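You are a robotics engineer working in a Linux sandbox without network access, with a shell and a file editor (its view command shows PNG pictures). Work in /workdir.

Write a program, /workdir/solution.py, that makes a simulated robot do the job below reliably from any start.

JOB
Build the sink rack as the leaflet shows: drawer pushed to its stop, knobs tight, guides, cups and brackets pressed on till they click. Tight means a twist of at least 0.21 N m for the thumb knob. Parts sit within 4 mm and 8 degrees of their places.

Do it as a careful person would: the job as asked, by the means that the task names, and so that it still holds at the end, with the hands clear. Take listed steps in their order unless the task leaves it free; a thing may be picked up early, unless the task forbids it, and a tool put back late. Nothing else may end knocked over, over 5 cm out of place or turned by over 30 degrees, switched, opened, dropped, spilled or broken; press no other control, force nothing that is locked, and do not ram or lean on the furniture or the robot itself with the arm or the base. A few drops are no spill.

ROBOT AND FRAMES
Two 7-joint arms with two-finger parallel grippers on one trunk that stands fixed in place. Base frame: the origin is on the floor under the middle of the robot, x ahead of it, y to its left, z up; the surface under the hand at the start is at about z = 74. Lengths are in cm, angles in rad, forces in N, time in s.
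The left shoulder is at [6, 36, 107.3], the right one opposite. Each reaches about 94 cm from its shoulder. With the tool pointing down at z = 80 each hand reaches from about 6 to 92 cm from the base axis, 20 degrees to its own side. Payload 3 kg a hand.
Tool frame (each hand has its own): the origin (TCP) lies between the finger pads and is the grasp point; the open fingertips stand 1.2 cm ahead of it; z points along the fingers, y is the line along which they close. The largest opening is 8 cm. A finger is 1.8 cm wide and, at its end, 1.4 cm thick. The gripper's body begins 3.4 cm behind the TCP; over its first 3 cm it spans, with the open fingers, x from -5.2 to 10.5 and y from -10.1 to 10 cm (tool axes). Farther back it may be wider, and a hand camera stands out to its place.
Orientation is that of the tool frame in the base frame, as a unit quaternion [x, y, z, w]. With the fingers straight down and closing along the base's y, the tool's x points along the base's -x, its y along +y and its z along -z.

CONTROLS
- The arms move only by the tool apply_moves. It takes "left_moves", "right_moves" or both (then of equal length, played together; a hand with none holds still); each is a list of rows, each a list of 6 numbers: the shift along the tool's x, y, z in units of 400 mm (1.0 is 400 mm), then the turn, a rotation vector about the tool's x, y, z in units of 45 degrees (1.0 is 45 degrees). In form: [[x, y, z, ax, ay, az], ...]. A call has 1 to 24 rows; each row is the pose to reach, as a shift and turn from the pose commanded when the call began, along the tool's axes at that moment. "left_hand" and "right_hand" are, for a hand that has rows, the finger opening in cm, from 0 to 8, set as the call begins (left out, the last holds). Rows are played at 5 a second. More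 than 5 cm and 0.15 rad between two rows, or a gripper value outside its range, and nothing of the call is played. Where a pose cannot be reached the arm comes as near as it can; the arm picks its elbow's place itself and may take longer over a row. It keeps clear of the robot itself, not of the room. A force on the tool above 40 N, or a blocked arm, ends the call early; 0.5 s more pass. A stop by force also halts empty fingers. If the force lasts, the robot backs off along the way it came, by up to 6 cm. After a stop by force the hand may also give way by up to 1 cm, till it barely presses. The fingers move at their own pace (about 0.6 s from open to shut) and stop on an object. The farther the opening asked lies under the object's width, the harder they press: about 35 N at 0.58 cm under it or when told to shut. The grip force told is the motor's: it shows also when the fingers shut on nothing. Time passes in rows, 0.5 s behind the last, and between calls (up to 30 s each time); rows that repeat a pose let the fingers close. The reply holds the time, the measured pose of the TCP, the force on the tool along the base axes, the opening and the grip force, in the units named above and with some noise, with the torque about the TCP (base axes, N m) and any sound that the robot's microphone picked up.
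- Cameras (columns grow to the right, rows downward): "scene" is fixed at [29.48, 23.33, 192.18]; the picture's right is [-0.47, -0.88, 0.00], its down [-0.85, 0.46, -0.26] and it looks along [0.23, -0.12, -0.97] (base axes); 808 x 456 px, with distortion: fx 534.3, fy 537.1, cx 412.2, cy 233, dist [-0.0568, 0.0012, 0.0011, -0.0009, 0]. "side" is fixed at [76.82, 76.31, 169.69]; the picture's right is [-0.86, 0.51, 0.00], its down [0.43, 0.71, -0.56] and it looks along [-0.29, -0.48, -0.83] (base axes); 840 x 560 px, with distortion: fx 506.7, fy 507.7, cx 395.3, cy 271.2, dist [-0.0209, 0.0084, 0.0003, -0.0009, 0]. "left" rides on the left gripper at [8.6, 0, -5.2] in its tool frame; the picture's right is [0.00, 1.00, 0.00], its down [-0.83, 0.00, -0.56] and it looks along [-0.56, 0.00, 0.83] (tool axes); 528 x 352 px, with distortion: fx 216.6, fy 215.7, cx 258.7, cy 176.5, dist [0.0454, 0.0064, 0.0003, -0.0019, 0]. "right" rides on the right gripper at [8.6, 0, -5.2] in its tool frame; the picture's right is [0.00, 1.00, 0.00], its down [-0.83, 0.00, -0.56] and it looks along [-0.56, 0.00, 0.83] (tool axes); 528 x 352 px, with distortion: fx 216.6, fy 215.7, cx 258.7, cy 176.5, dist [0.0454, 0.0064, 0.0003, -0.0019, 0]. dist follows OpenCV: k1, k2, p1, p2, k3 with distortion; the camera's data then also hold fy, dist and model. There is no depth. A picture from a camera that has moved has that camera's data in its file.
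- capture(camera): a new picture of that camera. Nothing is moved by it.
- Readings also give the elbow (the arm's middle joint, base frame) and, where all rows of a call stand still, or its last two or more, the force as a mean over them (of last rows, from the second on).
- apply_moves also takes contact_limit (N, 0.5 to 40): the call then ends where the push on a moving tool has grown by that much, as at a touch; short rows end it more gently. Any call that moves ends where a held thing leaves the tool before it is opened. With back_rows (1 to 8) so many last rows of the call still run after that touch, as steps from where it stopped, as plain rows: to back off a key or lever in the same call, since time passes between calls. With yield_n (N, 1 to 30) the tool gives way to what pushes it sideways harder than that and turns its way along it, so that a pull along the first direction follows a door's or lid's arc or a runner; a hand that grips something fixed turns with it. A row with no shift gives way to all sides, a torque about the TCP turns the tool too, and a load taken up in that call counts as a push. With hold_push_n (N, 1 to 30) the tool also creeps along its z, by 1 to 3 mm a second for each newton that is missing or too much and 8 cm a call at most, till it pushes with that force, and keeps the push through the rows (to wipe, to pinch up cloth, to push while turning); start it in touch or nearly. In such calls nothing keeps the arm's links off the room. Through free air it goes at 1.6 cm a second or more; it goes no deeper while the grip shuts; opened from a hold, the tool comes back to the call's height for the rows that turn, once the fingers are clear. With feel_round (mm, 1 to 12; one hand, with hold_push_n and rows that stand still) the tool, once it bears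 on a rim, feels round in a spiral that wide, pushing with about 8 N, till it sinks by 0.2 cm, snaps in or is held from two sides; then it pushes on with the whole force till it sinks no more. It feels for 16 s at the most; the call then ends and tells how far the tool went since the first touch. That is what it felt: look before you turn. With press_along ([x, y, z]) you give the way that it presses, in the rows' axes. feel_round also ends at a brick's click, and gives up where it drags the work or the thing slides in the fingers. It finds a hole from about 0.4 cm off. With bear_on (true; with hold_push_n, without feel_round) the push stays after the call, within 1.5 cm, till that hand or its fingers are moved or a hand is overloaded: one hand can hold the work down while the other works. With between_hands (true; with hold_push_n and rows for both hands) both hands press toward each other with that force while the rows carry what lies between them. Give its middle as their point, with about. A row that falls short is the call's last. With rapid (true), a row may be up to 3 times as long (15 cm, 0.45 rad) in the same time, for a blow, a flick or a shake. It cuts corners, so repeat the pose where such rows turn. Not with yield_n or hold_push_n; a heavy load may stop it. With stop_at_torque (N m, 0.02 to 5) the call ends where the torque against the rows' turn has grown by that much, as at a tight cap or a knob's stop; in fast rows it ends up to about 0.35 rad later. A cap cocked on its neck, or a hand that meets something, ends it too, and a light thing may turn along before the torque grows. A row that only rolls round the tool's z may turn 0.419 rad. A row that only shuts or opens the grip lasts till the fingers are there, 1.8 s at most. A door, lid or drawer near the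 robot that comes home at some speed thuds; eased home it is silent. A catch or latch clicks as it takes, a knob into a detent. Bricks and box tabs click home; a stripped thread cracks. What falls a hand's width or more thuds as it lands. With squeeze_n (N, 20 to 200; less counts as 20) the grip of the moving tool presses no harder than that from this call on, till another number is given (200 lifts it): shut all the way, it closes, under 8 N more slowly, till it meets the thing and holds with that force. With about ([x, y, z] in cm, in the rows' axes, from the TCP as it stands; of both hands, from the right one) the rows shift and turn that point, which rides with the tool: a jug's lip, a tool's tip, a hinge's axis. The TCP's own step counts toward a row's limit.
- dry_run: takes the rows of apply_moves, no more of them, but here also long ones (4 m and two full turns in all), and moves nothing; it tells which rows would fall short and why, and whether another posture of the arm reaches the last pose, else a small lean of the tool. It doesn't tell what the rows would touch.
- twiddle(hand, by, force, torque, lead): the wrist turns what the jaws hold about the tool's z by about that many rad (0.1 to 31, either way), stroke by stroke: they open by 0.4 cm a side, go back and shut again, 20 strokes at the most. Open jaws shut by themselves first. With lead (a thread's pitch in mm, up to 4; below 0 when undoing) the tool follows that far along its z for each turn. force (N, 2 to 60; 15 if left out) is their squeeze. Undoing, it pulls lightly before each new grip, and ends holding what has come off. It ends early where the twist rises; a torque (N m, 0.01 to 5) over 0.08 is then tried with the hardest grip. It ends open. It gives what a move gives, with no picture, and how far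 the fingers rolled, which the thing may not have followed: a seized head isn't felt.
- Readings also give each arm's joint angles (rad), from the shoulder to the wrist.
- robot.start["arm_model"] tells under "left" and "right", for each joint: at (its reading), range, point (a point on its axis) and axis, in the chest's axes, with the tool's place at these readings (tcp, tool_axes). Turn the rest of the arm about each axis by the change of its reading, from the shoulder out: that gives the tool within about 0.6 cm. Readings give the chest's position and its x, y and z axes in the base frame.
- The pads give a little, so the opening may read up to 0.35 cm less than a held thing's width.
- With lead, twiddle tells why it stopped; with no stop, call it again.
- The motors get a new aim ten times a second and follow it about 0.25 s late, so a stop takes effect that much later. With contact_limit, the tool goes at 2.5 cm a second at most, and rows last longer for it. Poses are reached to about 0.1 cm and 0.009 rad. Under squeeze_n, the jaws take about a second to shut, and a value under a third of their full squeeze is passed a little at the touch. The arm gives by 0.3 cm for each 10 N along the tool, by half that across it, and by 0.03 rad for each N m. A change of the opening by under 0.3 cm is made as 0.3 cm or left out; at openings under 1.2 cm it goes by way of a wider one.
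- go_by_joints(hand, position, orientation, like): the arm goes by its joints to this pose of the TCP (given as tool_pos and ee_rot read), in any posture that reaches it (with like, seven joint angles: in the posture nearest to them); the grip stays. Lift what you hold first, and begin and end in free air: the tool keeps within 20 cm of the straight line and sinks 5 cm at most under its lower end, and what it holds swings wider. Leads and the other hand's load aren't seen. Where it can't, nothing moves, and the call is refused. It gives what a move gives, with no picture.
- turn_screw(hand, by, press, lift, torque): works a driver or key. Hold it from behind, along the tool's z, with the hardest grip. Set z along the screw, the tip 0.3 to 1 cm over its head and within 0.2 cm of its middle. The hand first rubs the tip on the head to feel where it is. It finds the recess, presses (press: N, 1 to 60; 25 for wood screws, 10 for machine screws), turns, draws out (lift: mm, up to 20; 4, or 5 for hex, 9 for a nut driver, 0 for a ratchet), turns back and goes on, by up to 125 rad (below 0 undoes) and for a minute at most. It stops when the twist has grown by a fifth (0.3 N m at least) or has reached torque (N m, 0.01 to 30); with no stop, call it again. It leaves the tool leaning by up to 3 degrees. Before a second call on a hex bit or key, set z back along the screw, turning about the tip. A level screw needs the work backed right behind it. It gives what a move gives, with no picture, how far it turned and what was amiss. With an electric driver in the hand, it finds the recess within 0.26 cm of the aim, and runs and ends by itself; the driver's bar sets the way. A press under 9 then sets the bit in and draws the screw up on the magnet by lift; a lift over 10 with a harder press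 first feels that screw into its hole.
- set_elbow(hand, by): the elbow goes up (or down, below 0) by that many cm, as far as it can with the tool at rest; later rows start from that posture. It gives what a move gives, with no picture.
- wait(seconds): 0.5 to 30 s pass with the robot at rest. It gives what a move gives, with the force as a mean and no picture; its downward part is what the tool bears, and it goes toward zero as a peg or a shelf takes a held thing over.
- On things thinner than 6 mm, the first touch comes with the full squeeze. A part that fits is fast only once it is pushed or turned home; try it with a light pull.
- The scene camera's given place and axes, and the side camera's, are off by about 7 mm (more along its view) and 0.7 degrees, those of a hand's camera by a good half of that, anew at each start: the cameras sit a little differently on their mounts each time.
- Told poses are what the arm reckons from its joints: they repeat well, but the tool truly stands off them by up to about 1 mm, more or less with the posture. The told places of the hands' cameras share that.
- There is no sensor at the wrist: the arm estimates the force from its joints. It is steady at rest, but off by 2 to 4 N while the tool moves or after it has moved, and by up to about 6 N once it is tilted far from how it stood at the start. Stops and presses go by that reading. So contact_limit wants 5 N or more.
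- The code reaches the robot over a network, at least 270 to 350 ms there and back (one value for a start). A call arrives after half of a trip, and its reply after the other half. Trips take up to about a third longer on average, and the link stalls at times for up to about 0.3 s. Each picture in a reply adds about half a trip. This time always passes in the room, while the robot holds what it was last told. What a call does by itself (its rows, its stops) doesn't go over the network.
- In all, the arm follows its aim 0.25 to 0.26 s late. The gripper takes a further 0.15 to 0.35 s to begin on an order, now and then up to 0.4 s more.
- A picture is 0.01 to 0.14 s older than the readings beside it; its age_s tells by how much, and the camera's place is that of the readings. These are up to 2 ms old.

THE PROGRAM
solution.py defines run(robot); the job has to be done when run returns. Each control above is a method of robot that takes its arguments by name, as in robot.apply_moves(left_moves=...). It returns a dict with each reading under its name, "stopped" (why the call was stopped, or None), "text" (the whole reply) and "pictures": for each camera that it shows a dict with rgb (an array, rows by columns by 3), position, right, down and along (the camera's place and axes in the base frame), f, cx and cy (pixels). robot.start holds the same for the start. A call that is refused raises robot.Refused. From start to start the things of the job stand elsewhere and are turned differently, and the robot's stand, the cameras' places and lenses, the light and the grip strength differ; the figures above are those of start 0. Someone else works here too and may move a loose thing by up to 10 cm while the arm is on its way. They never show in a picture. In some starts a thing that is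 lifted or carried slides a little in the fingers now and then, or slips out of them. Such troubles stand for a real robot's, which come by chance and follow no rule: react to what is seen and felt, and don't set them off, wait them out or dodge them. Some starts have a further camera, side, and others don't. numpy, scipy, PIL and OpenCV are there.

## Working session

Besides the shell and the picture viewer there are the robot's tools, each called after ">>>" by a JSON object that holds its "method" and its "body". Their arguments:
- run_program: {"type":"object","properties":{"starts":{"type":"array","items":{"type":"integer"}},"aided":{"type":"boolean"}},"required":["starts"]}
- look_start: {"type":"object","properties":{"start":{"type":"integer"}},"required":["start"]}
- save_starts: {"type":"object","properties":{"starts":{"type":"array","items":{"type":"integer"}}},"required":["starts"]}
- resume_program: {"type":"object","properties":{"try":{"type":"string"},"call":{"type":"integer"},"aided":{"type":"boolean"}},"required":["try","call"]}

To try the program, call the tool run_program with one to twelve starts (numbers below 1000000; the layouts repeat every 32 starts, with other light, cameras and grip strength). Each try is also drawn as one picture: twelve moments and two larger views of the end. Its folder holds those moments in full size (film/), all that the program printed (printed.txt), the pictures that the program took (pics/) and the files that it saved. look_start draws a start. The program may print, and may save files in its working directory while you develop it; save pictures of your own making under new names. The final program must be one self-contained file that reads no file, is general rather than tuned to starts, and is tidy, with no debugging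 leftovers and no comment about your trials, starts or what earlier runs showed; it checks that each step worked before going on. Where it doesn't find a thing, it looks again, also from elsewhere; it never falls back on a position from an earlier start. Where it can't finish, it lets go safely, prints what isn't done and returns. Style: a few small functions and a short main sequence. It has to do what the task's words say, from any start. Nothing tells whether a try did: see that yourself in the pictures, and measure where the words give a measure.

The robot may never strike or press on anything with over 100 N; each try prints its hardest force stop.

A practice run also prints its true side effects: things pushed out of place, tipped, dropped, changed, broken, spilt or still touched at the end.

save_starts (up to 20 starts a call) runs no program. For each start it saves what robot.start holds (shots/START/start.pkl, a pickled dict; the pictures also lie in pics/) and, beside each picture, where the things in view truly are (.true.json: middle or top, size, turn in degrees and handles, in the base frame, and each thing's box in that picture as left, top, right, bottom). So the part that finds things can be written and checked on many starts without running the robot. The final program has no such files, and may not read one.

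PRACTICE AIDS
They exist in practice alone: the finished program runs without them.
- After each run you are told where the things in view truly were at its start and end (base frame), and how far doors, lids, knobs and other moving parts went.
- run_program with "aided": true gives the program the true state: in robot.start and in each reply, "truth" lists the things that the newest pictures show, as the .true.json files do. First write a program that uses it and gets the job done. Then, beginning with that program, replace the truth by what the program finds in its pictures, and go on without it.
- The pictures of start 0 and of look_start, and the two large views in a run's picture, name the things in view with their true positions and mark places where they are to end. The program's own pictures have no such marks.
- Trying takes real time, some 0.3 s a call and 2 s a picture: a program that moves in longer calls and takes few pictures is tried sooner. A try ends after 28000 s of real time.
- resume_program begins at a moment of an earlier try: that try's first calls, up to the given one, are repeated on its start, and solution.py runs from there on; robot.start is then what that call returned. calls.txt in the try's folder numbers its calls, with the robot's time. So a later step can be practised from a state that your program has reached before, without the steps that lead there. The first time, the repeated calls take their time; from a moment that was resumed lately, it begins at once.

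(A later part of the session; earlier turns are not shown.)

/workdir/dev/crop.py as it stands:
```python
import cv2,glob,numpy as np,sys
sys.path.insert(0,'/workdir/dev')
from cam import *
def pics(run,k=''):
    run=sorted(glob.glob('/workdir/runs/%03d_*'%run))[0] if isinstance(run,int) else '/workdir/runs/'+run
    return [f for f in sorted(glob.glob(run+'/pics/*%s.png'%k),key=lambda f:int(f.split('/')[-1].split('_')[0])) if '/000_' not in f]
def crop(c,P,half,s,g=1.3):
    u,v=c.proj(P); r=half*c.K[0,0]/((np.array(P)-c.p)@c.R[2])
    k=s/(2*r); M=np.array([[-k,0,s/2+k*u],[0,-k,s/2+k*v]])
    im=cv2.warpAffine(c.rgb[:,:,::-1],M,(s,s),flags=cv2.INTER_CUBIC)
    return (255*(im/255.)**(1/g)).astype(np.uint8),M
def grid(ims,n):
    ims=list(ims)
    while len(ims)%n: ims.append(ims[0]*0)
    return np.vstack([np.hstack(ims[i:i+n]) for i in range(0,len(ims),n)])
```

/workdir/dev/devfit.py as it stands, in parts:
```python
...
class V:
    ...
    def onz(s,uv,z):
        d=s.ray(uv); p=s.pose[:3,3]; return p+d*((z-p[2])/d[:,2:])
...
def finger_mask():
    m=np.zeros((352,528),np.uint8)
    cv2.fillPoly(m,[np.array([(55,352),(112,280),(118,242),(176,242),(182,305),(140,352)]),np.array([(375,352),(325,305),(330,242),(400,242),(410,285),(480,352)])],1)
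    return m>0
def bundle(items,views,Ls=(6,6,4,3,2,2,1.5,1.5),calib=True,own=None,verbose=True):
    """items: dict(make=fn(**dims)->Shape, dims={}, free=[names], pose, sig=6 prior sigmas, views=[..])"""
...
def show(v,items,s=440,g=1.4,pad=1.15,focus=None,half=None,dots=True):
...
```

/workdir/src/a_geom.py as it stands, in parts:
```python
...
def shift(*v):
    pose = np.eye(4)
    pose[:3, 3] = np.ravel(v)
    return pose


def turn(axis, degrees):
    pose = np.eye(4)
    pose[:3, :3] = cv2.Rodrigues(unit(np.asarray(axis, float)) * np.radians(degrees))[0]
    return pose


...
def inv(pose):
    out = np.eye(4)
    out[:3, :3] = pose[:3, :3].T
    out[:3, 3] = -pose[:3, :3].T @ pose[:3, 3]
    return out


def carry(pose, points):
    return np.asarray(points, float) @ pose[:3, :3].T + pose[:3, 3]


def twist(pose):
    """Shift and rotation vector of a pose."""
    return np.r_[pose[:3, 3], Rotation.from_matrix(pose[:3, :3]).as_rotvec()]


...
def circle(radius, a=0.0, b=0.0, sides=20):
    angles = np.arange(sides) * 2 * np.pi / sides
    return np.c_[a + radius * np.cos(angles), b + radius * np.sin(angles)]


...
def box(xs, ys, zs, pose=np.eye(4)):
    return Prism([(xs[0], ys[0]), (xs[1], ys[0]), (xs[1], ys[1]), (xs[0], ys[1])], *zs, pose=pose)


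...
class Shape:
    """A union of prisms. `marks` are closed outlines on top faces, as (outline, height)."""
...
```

>>> {"method": "run_program", "body": {"starts": [0,2]}}

```text
start 0: the program crashed; ended at 7 s after 4 calls; force stops 0; side effects: none; picture: runs/009_start0/film.png
truly, at the start (base frame, cm): rack base middle [57.7, 16.5, 75.9], turned -87.0 degrees; rack drawer middle [62.7, -9.0, 77.4], turned -90.0 degrees; rack post middle [50.3, 57.6, 81.4], turned -90.0 degrees; rack post middle [50.3, 51.2, 81.4], turned -90.0 degrees; rack post middle [50.3, 44.8, 81.4], turned -90.0 degrees; rack post middle [50.3, 38.4, 81.4], turned -90.0 degrees; rack shelf middle [62.3, 48.0, 76.0], turned -90.0 degrees; rag rod middle [42.2, -13.0, 75.7], turned -90.0 degrees; drawer guide middle [63.2, -34.2, 74.5], turned 34.0 degrees; drawer guide middle [38.5, -31.9, 74.5], turned 21.0 degrees; thumb knob middle [62.3, 65.5, 75.4], turned 144.0 degrees; thumb knob middle [46.0, 59.4, 75.9], turned -95.0 degrees; thumb knob middle [42.9, 54.7, 75.8], turned -156.0 degrees; thumb knob middle [38.7, 38.6, 75.8], turned 159.0 degrees; brush cup middle [73.3, 8.1, 76.4], turned -6.0 degrees; rail bracket middle [49.1, -3.5, 75.2], turned -130.0 degrees
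truly, at the end (base frame, cm): rack base middle [57.7, 16.5, 75.9], turned -87.0 degrees; rack drawer middle [62.7, -9.0, 77.4], turned -90.0 degrees; rack post middle [50.3, 57.6, 81.4], turned -90.0 degrees; rack post middle [50.3, 51.2, 81.4], turned -90.0 degrees; rack post middle [50.3, 44.8, 81.4], turned -90.0 degrees; rack post middle [50.3, 38.4, 81.4], turned -90.0 degrees; rack shelf middle [62.3, 48.0, 76.0], turned -90.0 degrees; rag rod middle [42.2, -13.0, 75.7], turned -90.0 degrees; drawer guide middle [63.2, -34.2, 74.5], turned 34.0 degrees; drawer guide middle [38.5, -31.9, 74.5], turned 21.0 degrees; thumb knob middle [62.3, 65.5, 75.4], turned 144.0 degrees; thumb knob middle [46.0, 59.4, 75.9], turned -95.0 degrees; thumb knob middle [42.9, 54.7, 75.8], turned -156.0 degrees; thumb knob middle [38.7, 38.6, 75.8], turned 159.0 degrees; brush cup middle [73.3, 8.1, 76.4], turned -6.0 degrees; rail bracket middle [49.1, -3.5, 75.2], turned -130.0 degrees
Traceback (most recent call last):
  File "solution.py", line 68, in run
    orbit(Rr,[57,-22,75],14,[-90,-30,30,90],safe=92)
    ~~~~~^^^^^^^^^^^^^^^^^^^^^^^^^^^^^^^^^^^^^^^^^^^
  File "solution.py", line 52, in orbit
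    A.go(p,R,hold=1); r=A.snap(); A.take(r); c=r['pictures'][A.n]
                                  ~~~~~~^^^
  File "solution.py", line 12, in take
    s.r=r; s.p=np.array(r[s.n+'_tool_pos'],float); s.R=Rot.from_quat(r[s.n+'_ee_rot']).as_matrix(); return r
                        ~^^^^^^^^^^^^^^^^^
KeyError: 'right_tool_pos'

start 2: the program crashed; ended at 7 s after 4 calls; force stops 0; side effects: none; picture: runs/009_start2/film.png
truly, at the start (base frame, cm): rack base middle [68.9, 5.5, 75.9], turned -85.0 degrees; rack drawer middle [72.7, -19.0, 77.4], turned -90.0 degrees; rack post middle [60.3, 47.6, 81.4], turned -90.0 degrees; rack post middle [60.3, 41.2, 81.4], turned -90.0 degrees; rack post middle [60.3, 34.8, 81.4], turned -90.0 degrees; rack post middle [60.3, 28.4, 81.4], turned -90.0 degrees; rack shelf middle [72.3, 38.0, 76.0], turned -90.0 degrees; rag rod middle [46.7, -14.1, 74.8], turned 87.0 degrees; drawer guide middle [58.6, -44.9, 74.5], turned 46.0 degrees; drawer guide middle [73.3, -44.9, 74.5], turned 110.0 degrees; thumb knob middle [64.8, 60.6, 75.4], turned 79.0 degrees; thumb knob middle [52.3, 46.8, 75.8], turned -177.0 degrees; thumb knob middle [84.2, 29.1, 75.4], turned 148.0 degrees; thumb knob middle [55.2, 8.5, 75.4], turned 144.0 degrees; brush cup middle [58.4, -13.6, 77.9], turned -90.0 degrees; rail bracket middle [44.9, -35.2, 74.8], turned -114.0 degrees
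truly, at the end (base frame, cm): rack base middle [68.9, 5.5, 75.9], turned -85.0 degrees; rack drawer middle [72.7, -19.0, 77.4], turned -90.0 degrees; rack post middle [60.3, 47.6, 81.4], turned -90.0 degrees; rack post middle [60.3, 41.2, 81.4], turned -90.0 degrees; rack post middle [60.3, 34.8, 81.4], turned -90.0 degrees; rack post middle [60.3, 28.4, 81.4], turned -90.0 degrees; rack shelf middle [72.3, 38.0, 76.0], turned -90.0 degrees; rag rod middle [46.7, -14.1, 74.8], turned 87.0 degrees; drawer guide middle [58.6, -44.9, 74.5], turned 46.0 degrees; drawer guide middle [73.3, -44.9, 74.5], turned 110.0 degrees; thumb knob middle [64.8, 60.6, 75.4], turned 79.0 degrees; thumb knob middle [52.3, 46.8, 75.8], turned -177.0 degrees; thumb knob middle [84.2, 29.1, 75.4], turned 148.0 degrees; thumb knob middle [55.2, 8.5, 75.4], turned 144.0 degrees; brush cup middle [58.4, -13.6, 77.9], turned -90.0 degrees; rail bracket middle [44.9, -35.2, 74.8], turned -114.0 degrees
Traceback (most recent call last):
  File "solution.py", line 58, in run
    orbit(Rr,[58.4,-14,80],15,[-60,0,60,120,180])
    ~~~~~^^^^^^^^^^^^^^^^^^^^^^^^^^^^^^^^^^^^^^^^
  File "solution.py", line 52, in orbit
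    A.go(p,R,hold=1); r=A.snap(); A.take(r); c=r['pictures'][A.n]
                                  ~~~~~~^^^
  File "solution.py", line 12, in take
    s.r=r; s.p=np.array(r[s.n+'_tool_pos'],float); s.R=Rot.from_quat(r[s.n+'_ee_rot']).as_matrix(); return r
                        ~^^^^^^^^^^^^^^^^^
KeyError: 'right_tool_pos'
```

```bash
cd /workdir/dev; sed -i "s/r=A.snap(); A.take(r); c=/r=A.snap(); c=/" e1.py; cat xlib.py e1.py > ../solution.py
```

```text
(no output)
```

>>> {"method": "run_program", "body": {"starts": [0,2]}}

```text
start 0: the program ran to its end; ended at 75 s after 47 calls; force stops 0; side effects: none; picture: runs/010_start0/film.png
truly, at the start (base frame, cm): rack base middle [57.7, 16.5, 75.9], turned -87.0 degrees; rack drawer middle [62.7, -9.0, 77.4], turned -90.0 degrees; rack post middle [50.3, 57.6, 81.4], turned -90.0 degrees; rack post middle [50.3, 51.2, 81.4], turned -90.0 degrees; rack post middle [50.3, 44.8, 81.4], turned -90.0 degrees; rack post middle [50.3, 38.4, 81.4], turned -90.0 degrees; rack shelf middle [62.3, 48.0, 76.0], turned -90.0 degrees; rag rod middle [42.2, -13.0, 75.7], turned -90.0 degrees; drawer guide middle [63.2, -34.2, 74.5], turned 34.0 degrees; drawer guide middle [38.5, -31.9, 74.5], turned 21.0 degrees; thumb knob middle [62.3, 65.5, 75.4], turned 144.0 degrees; thumb knob middle [46.0, 59.4, 75.9], turned -95.0 degrees; thumb knob middle [42.9, 54.7, 75.8], turned -156.0 degrees; thumb knob middle [38.7, 38.6, 75.8], turned 159.0 degrees; brush cup middle [73.3, 8.1, 76.4], turned -6.0 degrees; rail bracket middle [49.1, -3.5, 75.2], turned -130.0 degrees
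truly, at the end (base frame, cm): rack base middle [57.7, 16.5, 75.9], turned -87.0 degrees; rack drawer middle [61.1, -9.1, 77.4], turned -101.0 degrees; rack post middle [50.3, 57.6, 81.4], turned -90.0 degrees; rack post middle [50.3, 51.2, 81.4], turned -90.0 degrees; rack post middle [50.3, 44.8, 81.4], turned -90.0 degrees; rack post middle [50.3, 38.4, 81.4], turned -90.0 degrees; rack shelf middle [62.3, 48.0, 76.0], turned -90.0 degrees; rag rod middle [42.2, -13.0, 75.7], turned -90.0 degrees; drawer guide middle [63.2, -34.2, 74.5], turned 34.0 degrees; drawer guide middle [38.5, -31.9, 74.5], turned 21.0 degrees; thumb knob middle [62.3, 65.5, 75.4], turned 144.0 degrees; thumb knob middle [46.0, 59.4, 75.9], turned -95.0 degrees; thumb knob middle [42.9, 54.7, 75.8], turned -156.0 degrees; thumb knob middle [38.7, 38.6, 75.8], turned 159.0 degrees; brush cup middle [73.3, 8.1, 76.4], turned -6.0 degrees; rail bracket middle [49.1, -3.5, 75.2], turned -130.0 degrees
mount [ 8.6  -0.11 -5.2 ] [-0.564  0.001  0.826] [ 0.03 -0.05 -0.01]
mount [ 8.72 -0.08 -5.19] [-0.562 -0.     0.827] [ 0.02  0.05 -0.03]
mount [ 8.74 -0.   -5.24] [-0.562 -0.001  0.827] [ 0.01 -0.08  0.06]
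mount [ 8.66  0.09 -5.23] [-0.56   0.     0.829] [-0.03  0.07 -0.02]
mount [ 8.68  0.09 -5.21] [-0.562  0.001  0.827] [-0.02 -0.02  0.02]
mount [ 8.72  0.04 -5.24] [-0.561 -0.     0.828] [-0.01 -0.02  0.01]
mount [ 8.68 -0.07 -5.18] [-0.565 -0.     0.825] [-0.04 -0.   -0.03]
mount [ 8.61 -0.14 -5.22] [-0.565  0.001  0.826] [0.03 0.03 0.02]
mount [ 8.65 -0.1  -5.24] [-0.562  0.002  0.827] [ 0.02  0.04 -0.02]
mount [ 8.74 -0.01 -5.23] [-0.561 -0.001  0.828] [-0.04 -0.04  0.04]
mount [ 8.73  0.05 -5.25] [-0.56  -0.001  0.828] [ 0.07  0.   -0.05]
0.0
2.0
4.0
6.0
8.0
[[ 0.01 -1.   -0.  ]
 [-1.   -0.01 -0.  ]
 [ 0.    0.   -1.  ]] [[ 0.    1.    0.  ]
 [ 1.   -0.    0.01]
 [ 0.01  0.   -1.  ]]
0.47062063217163086 {'stopped': None, 'text': 'every row is in reach', 'every row is in reach': '', 'pictures': {}}
every row is in reach
2.9830214977264404 72.0 clock: 74.9
left_tool_pos: [49.99, 40.06, 105.01]
left_ee_rot: [0.708, 0.707, 0.001, 0.002]
left_wrist_force: [1.7, 0.2, 0.5]
left_ft_torque: [0.14, 0.01, -0.22]
left_width: 4.99
left_grasp_force: 0.0
left_joint angles: [0.356, -0.325, -0.429, 2.447, -0.157, 0.995, -1.541]
left_elbow: [4.4, 40.3, 139.6]
right_tool_pos: [48.04, -3.01, 105.05]
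right_ee_rot: [-0.65, 0.656, 0.27, 0.274]
right_wrist_force: [1.0, -2.4, -1.2]
right_ft_torque: [0.5, -0.33, 0.19]
right_width: 1.94
right_grasp_force: 0.0
right_joint angles: [0.372, -0.126, 0.164, 2.393, 1.129, 0.756, -1.845]
right_elbow: [9.29, -33.3, 139.68]
chest position: [-0.01, 0.01, 107.29]
chest axes: [[1.0, 0.0, 0.0], [0.0, 1.0, 0.0], [0.0, 0.0, 1.0]]

start 2: the program ran to its end; ended at 100 s after 60 calls; force stops 0; side effects: none; picture: runs/010_start2/film.png
truly, at the start (base frame, cm): rack base middle [68.9, 5.5, 75.9], turned -85.0 degrees; rack drawer middle [72.7, -19.0, 77.4], turned -90.0 degrees; rack post middle [60.3, 47.6, 81.4], turned -90.0 degrees; rack post middle [60.3, 41.2, 81.4], turned -90.0 degrees; rack post middle [60.3, 34.8, 81.4], turned -90.0 degrees; rack post middle [60.3, 28.4, 81.4], turned -90.0 degrees; rack shelf middle [72.3, 38.0, 76.0], turned -90.0 degrees; rag rod middle [46.7, -14.1, 74.8], turned 87.0 degrees; drawer guide middle [58.6, -44.9, 74.5], turned 46.0 degrees; drawer guide middle [73.3, -44.9, 74.5], turned 110.0 degrees; thumb knob middle [64.8, 60.6, 75.4], turned 79.0 degrees; thumb knob middle [52.3, 46.8, 75.8], turned -177.0 degrees; thumb knob middle [84.2, 29.1, 75.4], turned 148.0 degrees; thumb knob middle [55.2, 8.5, 75.4], turned 144.0 degrees; brush cup middle [58.4, -13.6, 77.9], turned -90.0 degrees; rail bracket middle [44.9, -35.2, 74.8], turned -114.0 degrees
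truly, at the end (base frame, cm): rack base middle [68.9, 5.5, 75.9], turned -85.0 degrees; rack drawer middle [72.7, -19.0, 77.4], turned -90.0 degrees; rack post middle [60.3, 47.6, 81.4], turned -90.0 degrees; rack post middle [60.3, 41.2, 81.4], turned -90.0 degrees; rack post middle [60.3, 34.8, 81.4], turned -90.0 degrees; rack post middle [60.3, 28.4, 81.4], turned -90.0 degrees; rack shelf middle [72.3, 38.0, 76.0], turned -90.0 degrees; rag rod middle [46.7, -14.1, 74.8], turned 87.0 degrees; drawer guide middle [58.6, -44.9, 74.5], turned 46.0 degrees; drawer guide middle [73.3, -44.9, 74.5], turned 110.0 degrees; thumb knob middle [64.8, 60.6, 75.4], turned 79.0 degrees; thumb knob middle [52.3, 46.8, 75.8], turned -177.0 degrees; thumb knob middle [84.2, 29.1, 75.4], turned 148.0 degrees; thumb knob middle [55.2, 8.5, 75.4], turned 144.0 degrees; brush cup middle [58.4, -13.6, 77.9], turned -90.0 degrees; rail bracket middle [44.9, -35.2, 74.8], turned -114.0 degrees
mount [ 8.58  0.06 -5.23] [-0.562  0.001  0.827] [-0.06 -0.08  0.01]
mount [ 8.54 -0.01 -5.23] [-0.563  0.001  0.827] [-0.03  0.05 -0.01]
mount [ 8.59 -0.09 -5.19] [-0.563 -0.001  0.826] [ 0.03 -0.03 -0.02]
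mount [ 8.74 -0.1  -5.22] [-0.564 -0.002  0.826] [0.05 0.   0.07]
mount [ 8.74  0.02 -5.26] [-0.561 -0.     0.828] [-0.01  0.03 -0.02]
mount [ 8.64 -0.06 -5.2 ] [-0.564  0.002  0.826] [ 0.    0.06 -0.  ]
mount [ 8.57 -0.08 -5.17] [-0.563  0.003  0.827] [ 0.06  0.03 -0.03]
mount [ 8.53 -0.01 -5.16] [-0.563  0.001  0.826] [-0.04 -0.06  0.08]
mount [ 8.63  0.02 -5.23] [-0.564  0.     0.826] [-0.02  0.04 -0.01]
mount [ 8.63  0.02 -5.23] [-0.563  0.001  0.827] [ 0.01 -0.08  0.  ]
mount [ 8.63  0.02 -5.24] [-0.562  0.002  0.827] [ 0.03  0.09 -0.01]
mount [ 8.67 -0.   -5.21] [-0.562  0.002  0.827] [-0.07  0.03  0.02]
mount [ 8.69 -0.02 -5.23] [-0.562  0.001  0.827] [ 0.05 -0.02 -0.05]
mount [ 8.66 -0.03 -5.25] [-0.562  0.001  0.827] [-0.09  0.01 -0.07]
mount [ 8.68  0.04 -5.23] [-0.562 -0.     0.827] [ 0.01 -0.03  0.04]
mount [ 8.63  0.05 -5.21] [-0.564 -0.     0.826] [-0.01  0.06 -0.03]
mount [ 8.59  0.01 -5.26] [-0.563 -0.002  0.826] [-0.03 -0.02 -0.03]
mount [ 8.64  0.03 -5.25] [-0.564  0.001  0.826] [ 0.06 -0.06  0.12]
mount [ 8.69  0.01 -5.25] [-0.561  0.002  0.828] [-0.08  0.01 -0.06]
mount [ 8.7  -0.06 -5.29] [-0.561 -0.001  0.828] [0.08 0.02 0.07]
mount [ 8.66 -0.02 -5.27] [-0.561 -0.002  0.828] [-0.02 -0.01  0.06]
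mount [ 8.67 -0.   -5.25] [-0.561  0.001  0.828] [-0.12 -0.02 -0.01]
mount [ 8.65  0.01 -5.27] [-0.563  0.001  0.827] [ 0.06  0.01 -0.02]
mount [ 8.65 -0.01 -5.24] [-0.565  0.001  0.825] [-0.05 -0.04  0.03]
mount [ 8.58  0.02 -5.24] [-0.564 -0.001  0.826] [ 0.01  0.07 -0.02]
```

```bash
cd /workdir/dev; python3 - <<'E'
from devfit import *
A=pics('010_start0'); B=pics('010_start2'); print(len(A),len(B))
def full(f,g=1.4):
    im=cv2.imread(f)[::-1,::-1]; return (255*(im/255.)**(1/g)).astype(np.uint8)
cv2.imwrite('../v/a.png',grid([full(B[i]) for i in (1,2,3,5,6,7,13,15,17,18,19,20,22,23,24)],3))
cv2.imwrite('../v/b.png',grid([full(A[i]) for i in (0,1,5,6,8,11,13,16,17)],3))
E
```

```text
18 25
```

View /workdir/v/a.png

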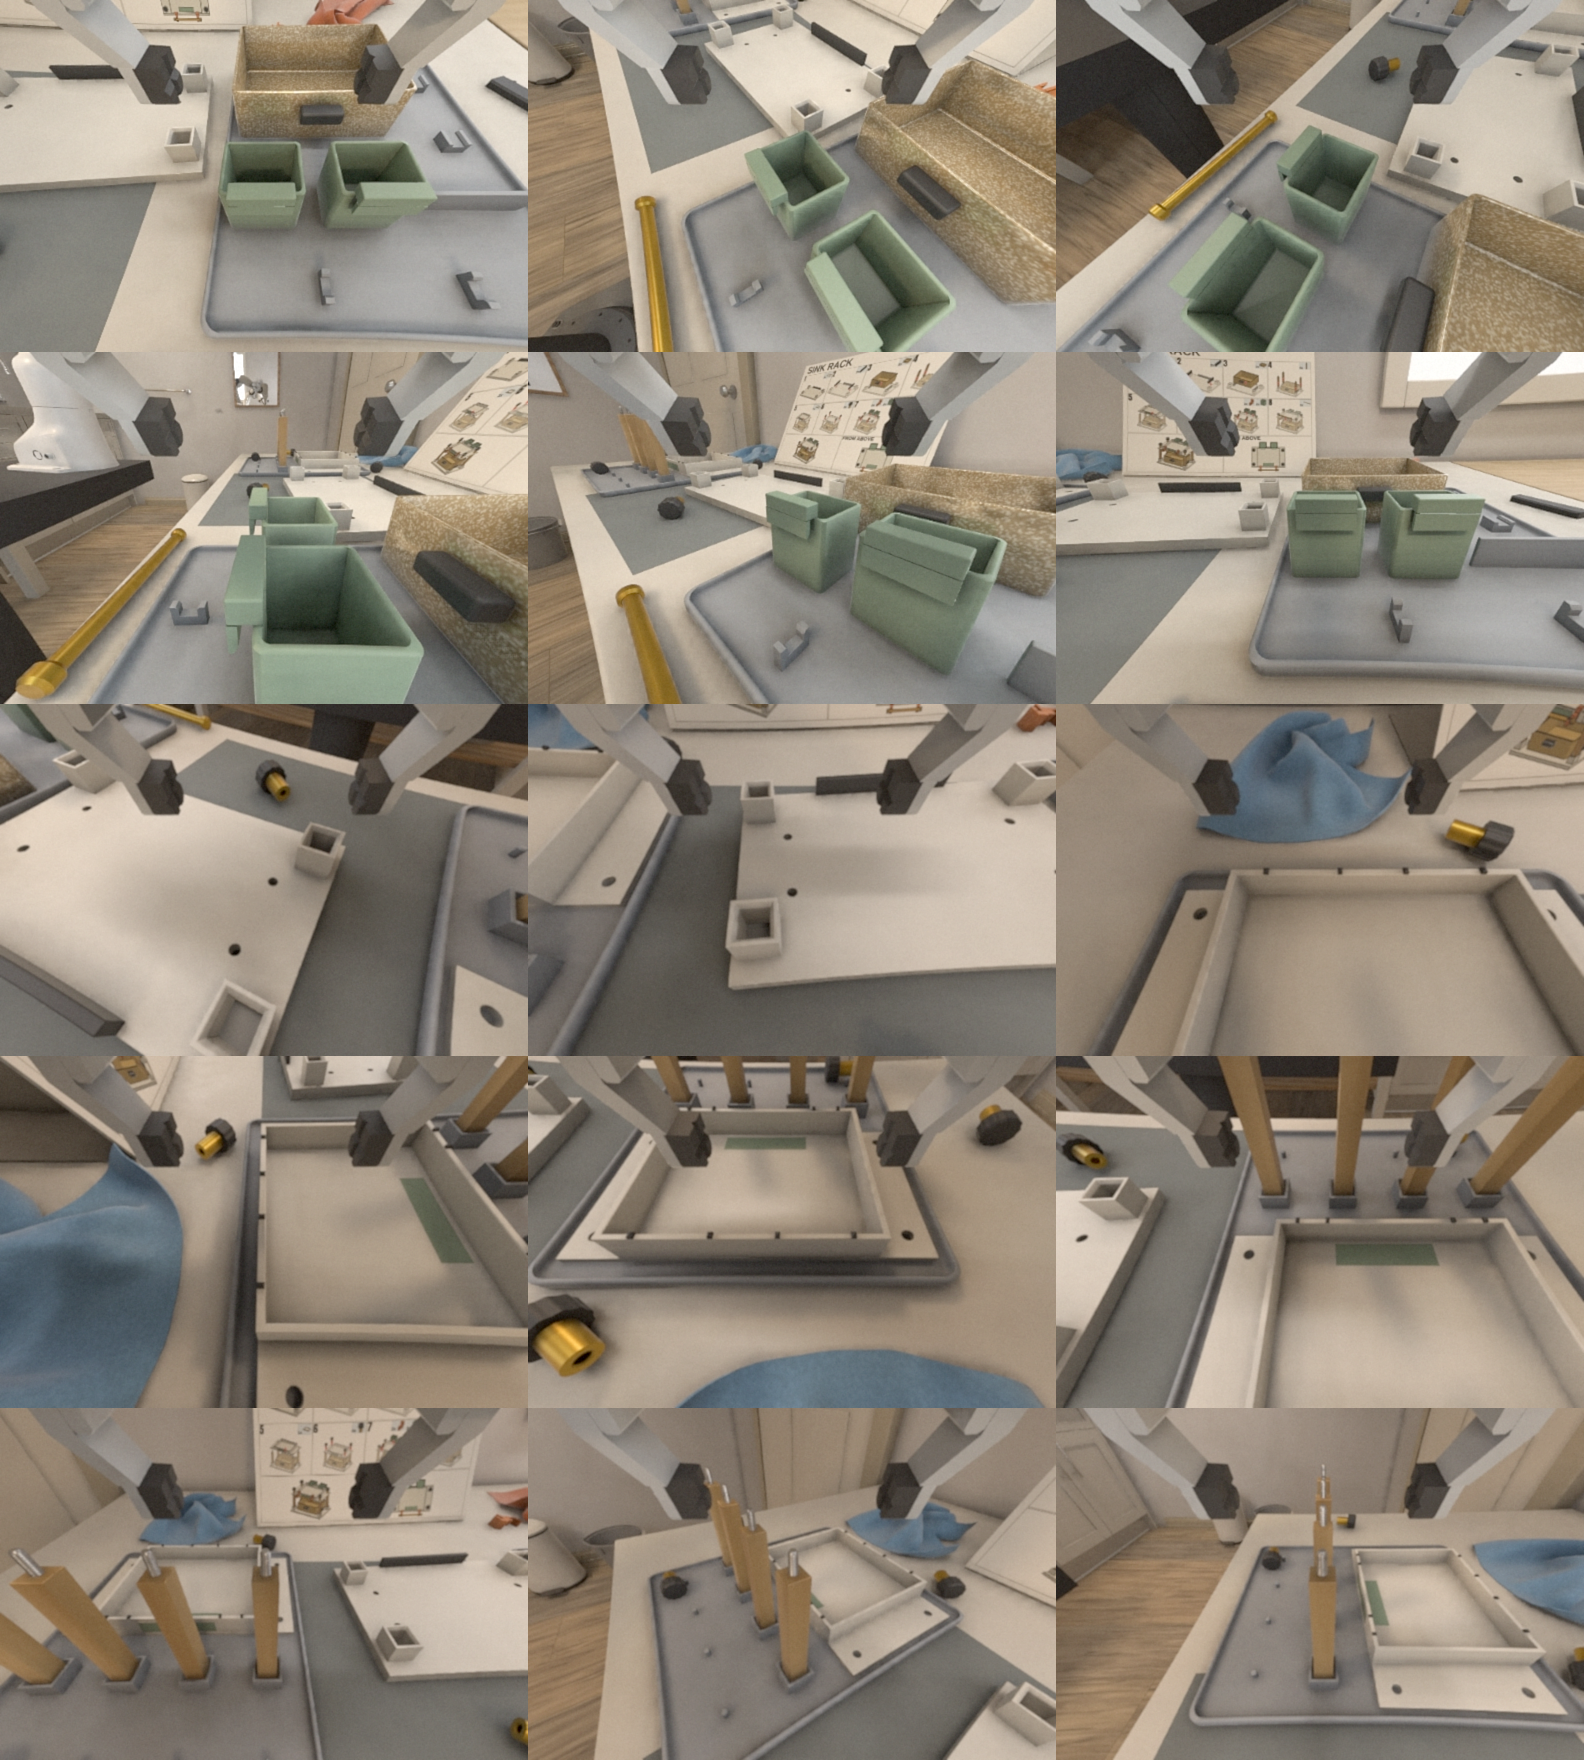

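View /workdir/v/b.png

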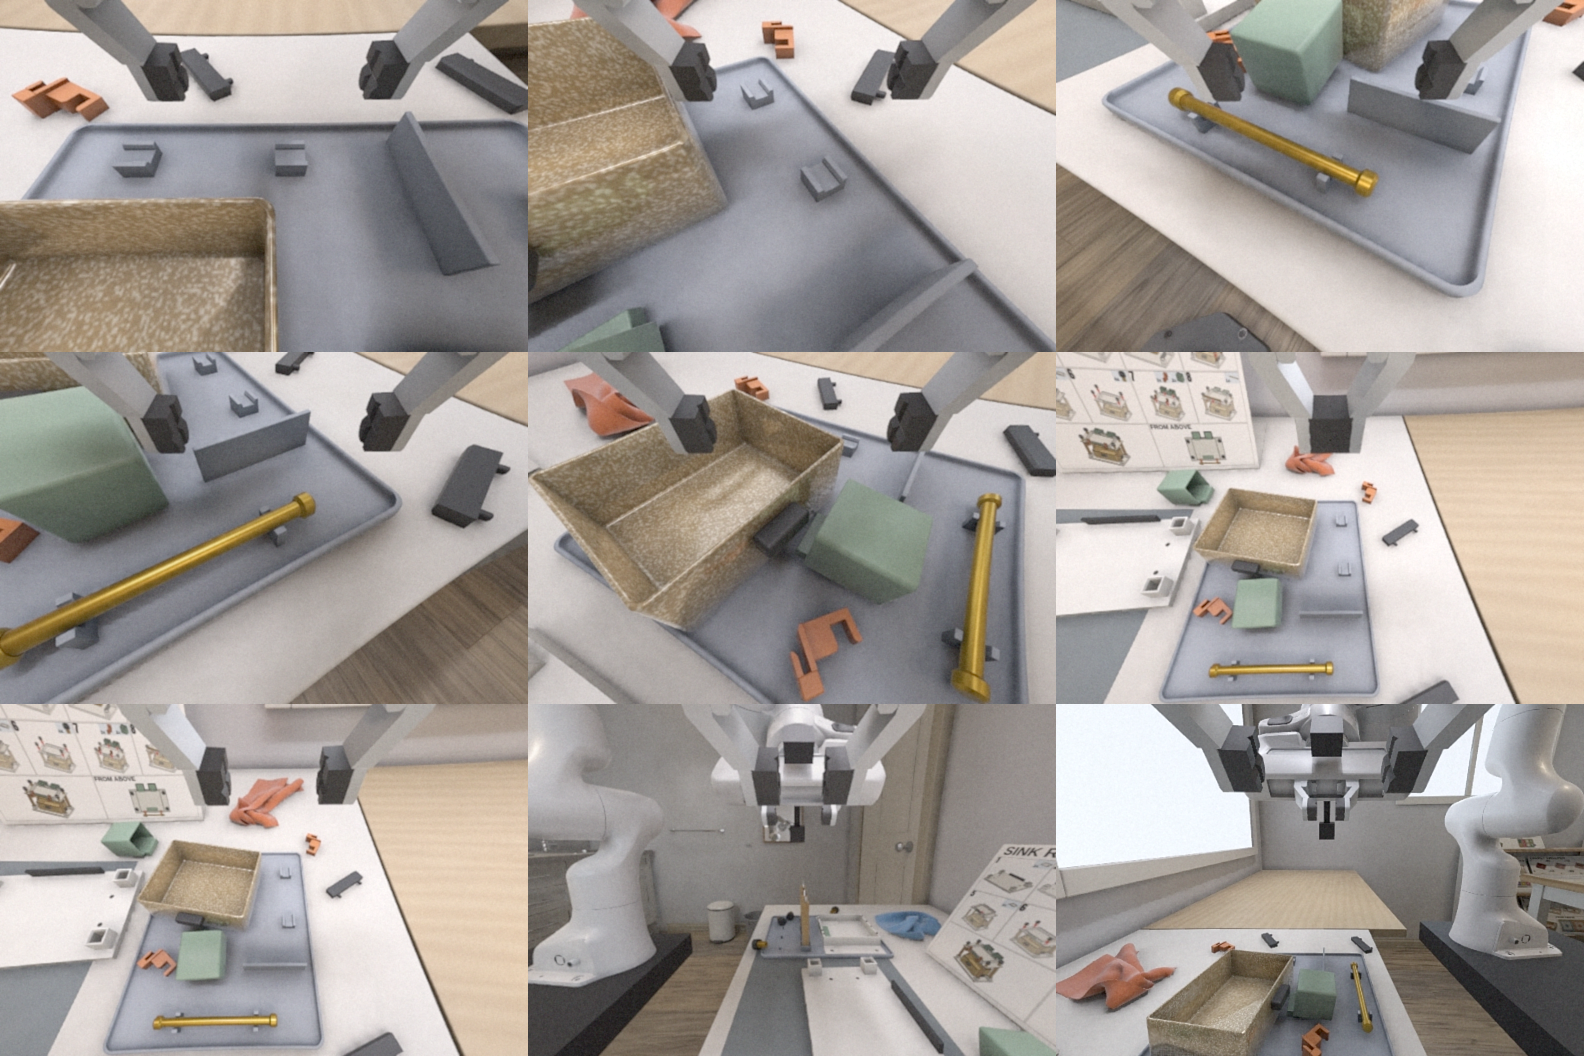

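```bash
cd /workdir/dev; cat > models.py <<'E'
from devfit import *
def rect(x0,x1,y0,y1): return [(x0,y0),(x1,y0),(x1,y1),(x0,y1)]
def rrect(x0,x1,y0,y1,r,n=3):
    o=[]
    for k,(cx,cy) in enumerate(((x1-r,y1-r),(x0+r,y1-r),(x0+r,y0+r),(x1-r,y0+r))):
        for a in np.linspace(0,np.pi/2,n+1)+k*np.pi/2: o.append((cx+r*np.cos(a),cy+r*np.sin(a)))
    return o
def walls(x0,x1,y0,y1,t,zs,ty=None):
    ty=ty or t
    return [box((x0,x1),(y0,y0+ty),zs),box((x0,x1),(y1-ty,y1),zs),box((x0,x0+t),(y0+ty,y1-ty),zs),box((x1-t,x1),(y0+ty,y1-ty),zs)]
def base(t=1.2,su=10.9,sv=5.6,so=1.25,si=0.88,sh=3.8,hu=8.9,hv=2.7,hr=0.33,L=12.6,W=8.1,s0=7.3,s1=7.9,sl=5.5,st=2.4,oy=0.):
    p=[box((-L,L),(-W,W),(0,t)),box((-sl,sl),(s0,s1),(t,st))]; m=[]
    for a in (-1,1):
        for b in (-1,1):
            p+=walls(a*su-so,a*su+so,b*sv-so,b*sv+so,so-si,(t,sh)); m.append((circle(hr,a*hu,b*hv+oy,12),t))
    return Shape(p,m)
E
python3 - <<'E'
from models import *
np.set_printoptions(precision=2,suppress=True)
F=pics(6); v=V(F[30]); Tb=shift(57.7,16.5,74)@turn(Z,-87)
def cl(v,pts,z,T,ox=607,oy=405,s=1.15):
    uv=np.array([(527-(x-ox)/s,351-(y-oy)/s) for x,y in pts]); return carry(inv(T),v.onz(uv,z))
print(cl(v,[(831,592),(1001,583),(822,637),(1016,627),(763,702),(1081,683)],75.2,Tb))
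print(cl(v,[(807,556),(1019,546),(780,664),(1060,649),(758,680),(794,678),(1046,665),(1085,663)],77.8,Tb))
print(cl(v,[(861,543),(966,539)],76.4,Tb))
E
```

```text
[[ -8.68   2.78   1.2 ]
 [  9.3    3.01   1.2 ]
 [ -8.77  -2.48   1.2 ]
 [  9.38  -2.38   1.2 ]
 [-12.4   -7.96   1.2 ]
 [ 13.06  -7.78   1.2 ]]
[[-10.7    5.5    3.8 ]
 [ 11.07   5.73   3.8 ]
 [-10.5   -5.97   3.8 ]
 [ 10.91  -5.87   3.8 ]
 [-11.74  -7.1    3.8 ]
 [ -9.22  -7.12   3.8 ]
 [  9.41  -7.1    3.8 ]
 [ 12.27  -7.05   3.8 ]]
[[-5.76  8.77  2.4 ]
 [ 6.31  8.76  2.4 ]]
```

```bash
cd /workdir/dev; cat > f1.py <<'E'
from models import *
np.set_printoptions(precision=3,suppress=True,linewidth=200)
F=pics(6); vs=[V(F[i]) for i in (29,30,31,9,13,14,15,16,18,26,28)]
F2=pics('010_start2'); v2=[V(F2[i]) for i in (13,14,15,16,9,10,11)]
for v in vs+v2: v.mask=finger_mask()
d=dict(t=1.2,su=10.8,sv=5.8,so=1.25,si=0.88,sh=3.8,hu=9.0,hv=2.7,hr=0.33,L=12.6,W=8.1,s0=7.6,s1=8.1,sl=6,st=2.6,oy=0.)
it=dict(make=base,dims=d,pose=shift(57.7,16.5,74)@turn(Z,-87),views=vs[:3],sig=[.05,.05,.01,.001,.001,.01],mw=5)
bundle([it],vs,Ls=(8,8,6,6,4,4,3))
it['views']=vs
bundle([it],vs,Ls=(4,3,3))
it['free']=[k for k in d if k not in('L','sh')]
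bundle([it],vs,Ls=(4,3,3,2,2,2,1.5,1.5),own=0.03)
for v in vs: print(twist(v.own)[:3])
it2=dict(make=base,dims=it['dims'],pose=shift(68.9,5.5,74)@turn(Z,-85),views=v2,sig=[.05,.05,.01,.001,.001,.01],mw=5)
bundle([it2],v2,Ls=(12,12,8,8,6,6,4,4,3,2))
it2['free']=it['free']; bundle([it2],v2,Ls=(2,2,2,1.5,1.5),own=0.03)
cv2.imwrite('../v/a.png',grid([show(v,[it],800,pad=1) for v in vs[:2]]+[show(v,[it2],800,focus=carry(it2['pose'],[-9,0,2]),half=9) for v in (v2[0],v2[2])],2))
E
python3 f1.py
```

```text
rms 0.538
right [-0.051 -0.235  0.099] [0.22 0.61 0.45]
base [57.59 16.5  74.  ] [-86.95  -0.08   0.13] {'t': 1.2, 'su': 10.8, 'sv': 5.8, 'so': 1.25, 'si': 0.88, 'sh': 3.8, 'hu': 9.0, 'hv': 2.7, 'hr': 0.33, 'L': 12.6, 'W': 8.1, 's0': 7.6, 's1': 8.1, 'sl': 6.0, 'st': 2.6, 'oy': 0.0}
rms 0.629
right [ 0.1   -0.281  0.141] [0.13 0.34 0.39]
base [57.58 16.51 74.  ] [-86.95  -0.03   0.19] {'t': 1.2, 'su': 10.8, 'sv': 5.8, 'so': 1.25, 'si': 0.88, 'sh': 3.8, 'hu': 9.0, 'hv': 2.7, 'hr': 0.33, 'L': 12.6, 'W': 8.1, 's0': 7.6, 's1': 8.1, 'sl': 6.0, 'st': 2.6, 'oy': 0.0}
rms 0.238
right [ 0.205 -0.306  0.146] [0.02 0.17 0.33]
base [57.59 16.5  74.  ] [-86.93  -0.03   0.08] {'t': 1.247, 'su': 10.871, 'sv': 5.684, 'so': 1.209, 'si': 0.943, 'sh': 3.8, 'hu': 8.897, 'hv': 2.604, 'hr': 0.338, 'L': 12.6, 'W': 8.099, 's0': 7.542, 's1': 8.085, 'sl': 5.938, 'st': 2.776, 'oy': -0.101}
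[-0.01  -0.004 -0.011]
[ 0.018 -0.018  0.003]
[ 0.003 -0.034  0.026]
[-0.027  0.035 -0.012]
[-0.006 -0.003 -0.012]
[-0.003  0.009  0.007]
[-0.055  0.021  0.001]
[ 0.036 -0.032  0.008]
[0.02  0.002 0.004]
[ 0.014  0.013 -0.013]
[ 0.011  0.009 -0.001]
rms 0.307
left [-0.126  0.014 -0.114] [-0.05 -0.06  0.14]
base [68.96  5.54 74.  ] [-85.41   0.03   0.14] {'t': 1.247, 'su': 10.871, 'sv': 5.684, 'so': 1.209, 'si': 0.943, 'sh': 3.8, 'hu': 8.897, 'hv': 2.604, 'hr': 0.338, 'L': 12.6, 'W': 8.099, 's0': 7.542, 's1': 8.085, 'sl': 5.938, 'st': 2.776, 'oy': -0.101}
rms 0.21
left [-0.113  0.015 -0.078] [ 0.01 -0.12  0.19]
base [68.94  5.52 74.  ] [-85.46   0.06   0.11] {'t': 1.203, 'su': 10.884, 'sv': 5.651, 'so': 1.192, 'si': 0.952, 'sh': 3.8, 'hu': 8.893, 'hv': 2.595, 'hr': 0.331, 'L': 12.6, 'W': 8.09, 's0': 7.548, 's1': 8.107, 'sl': 5.94, 'st': 2.725, 'oy': -0.098}
```

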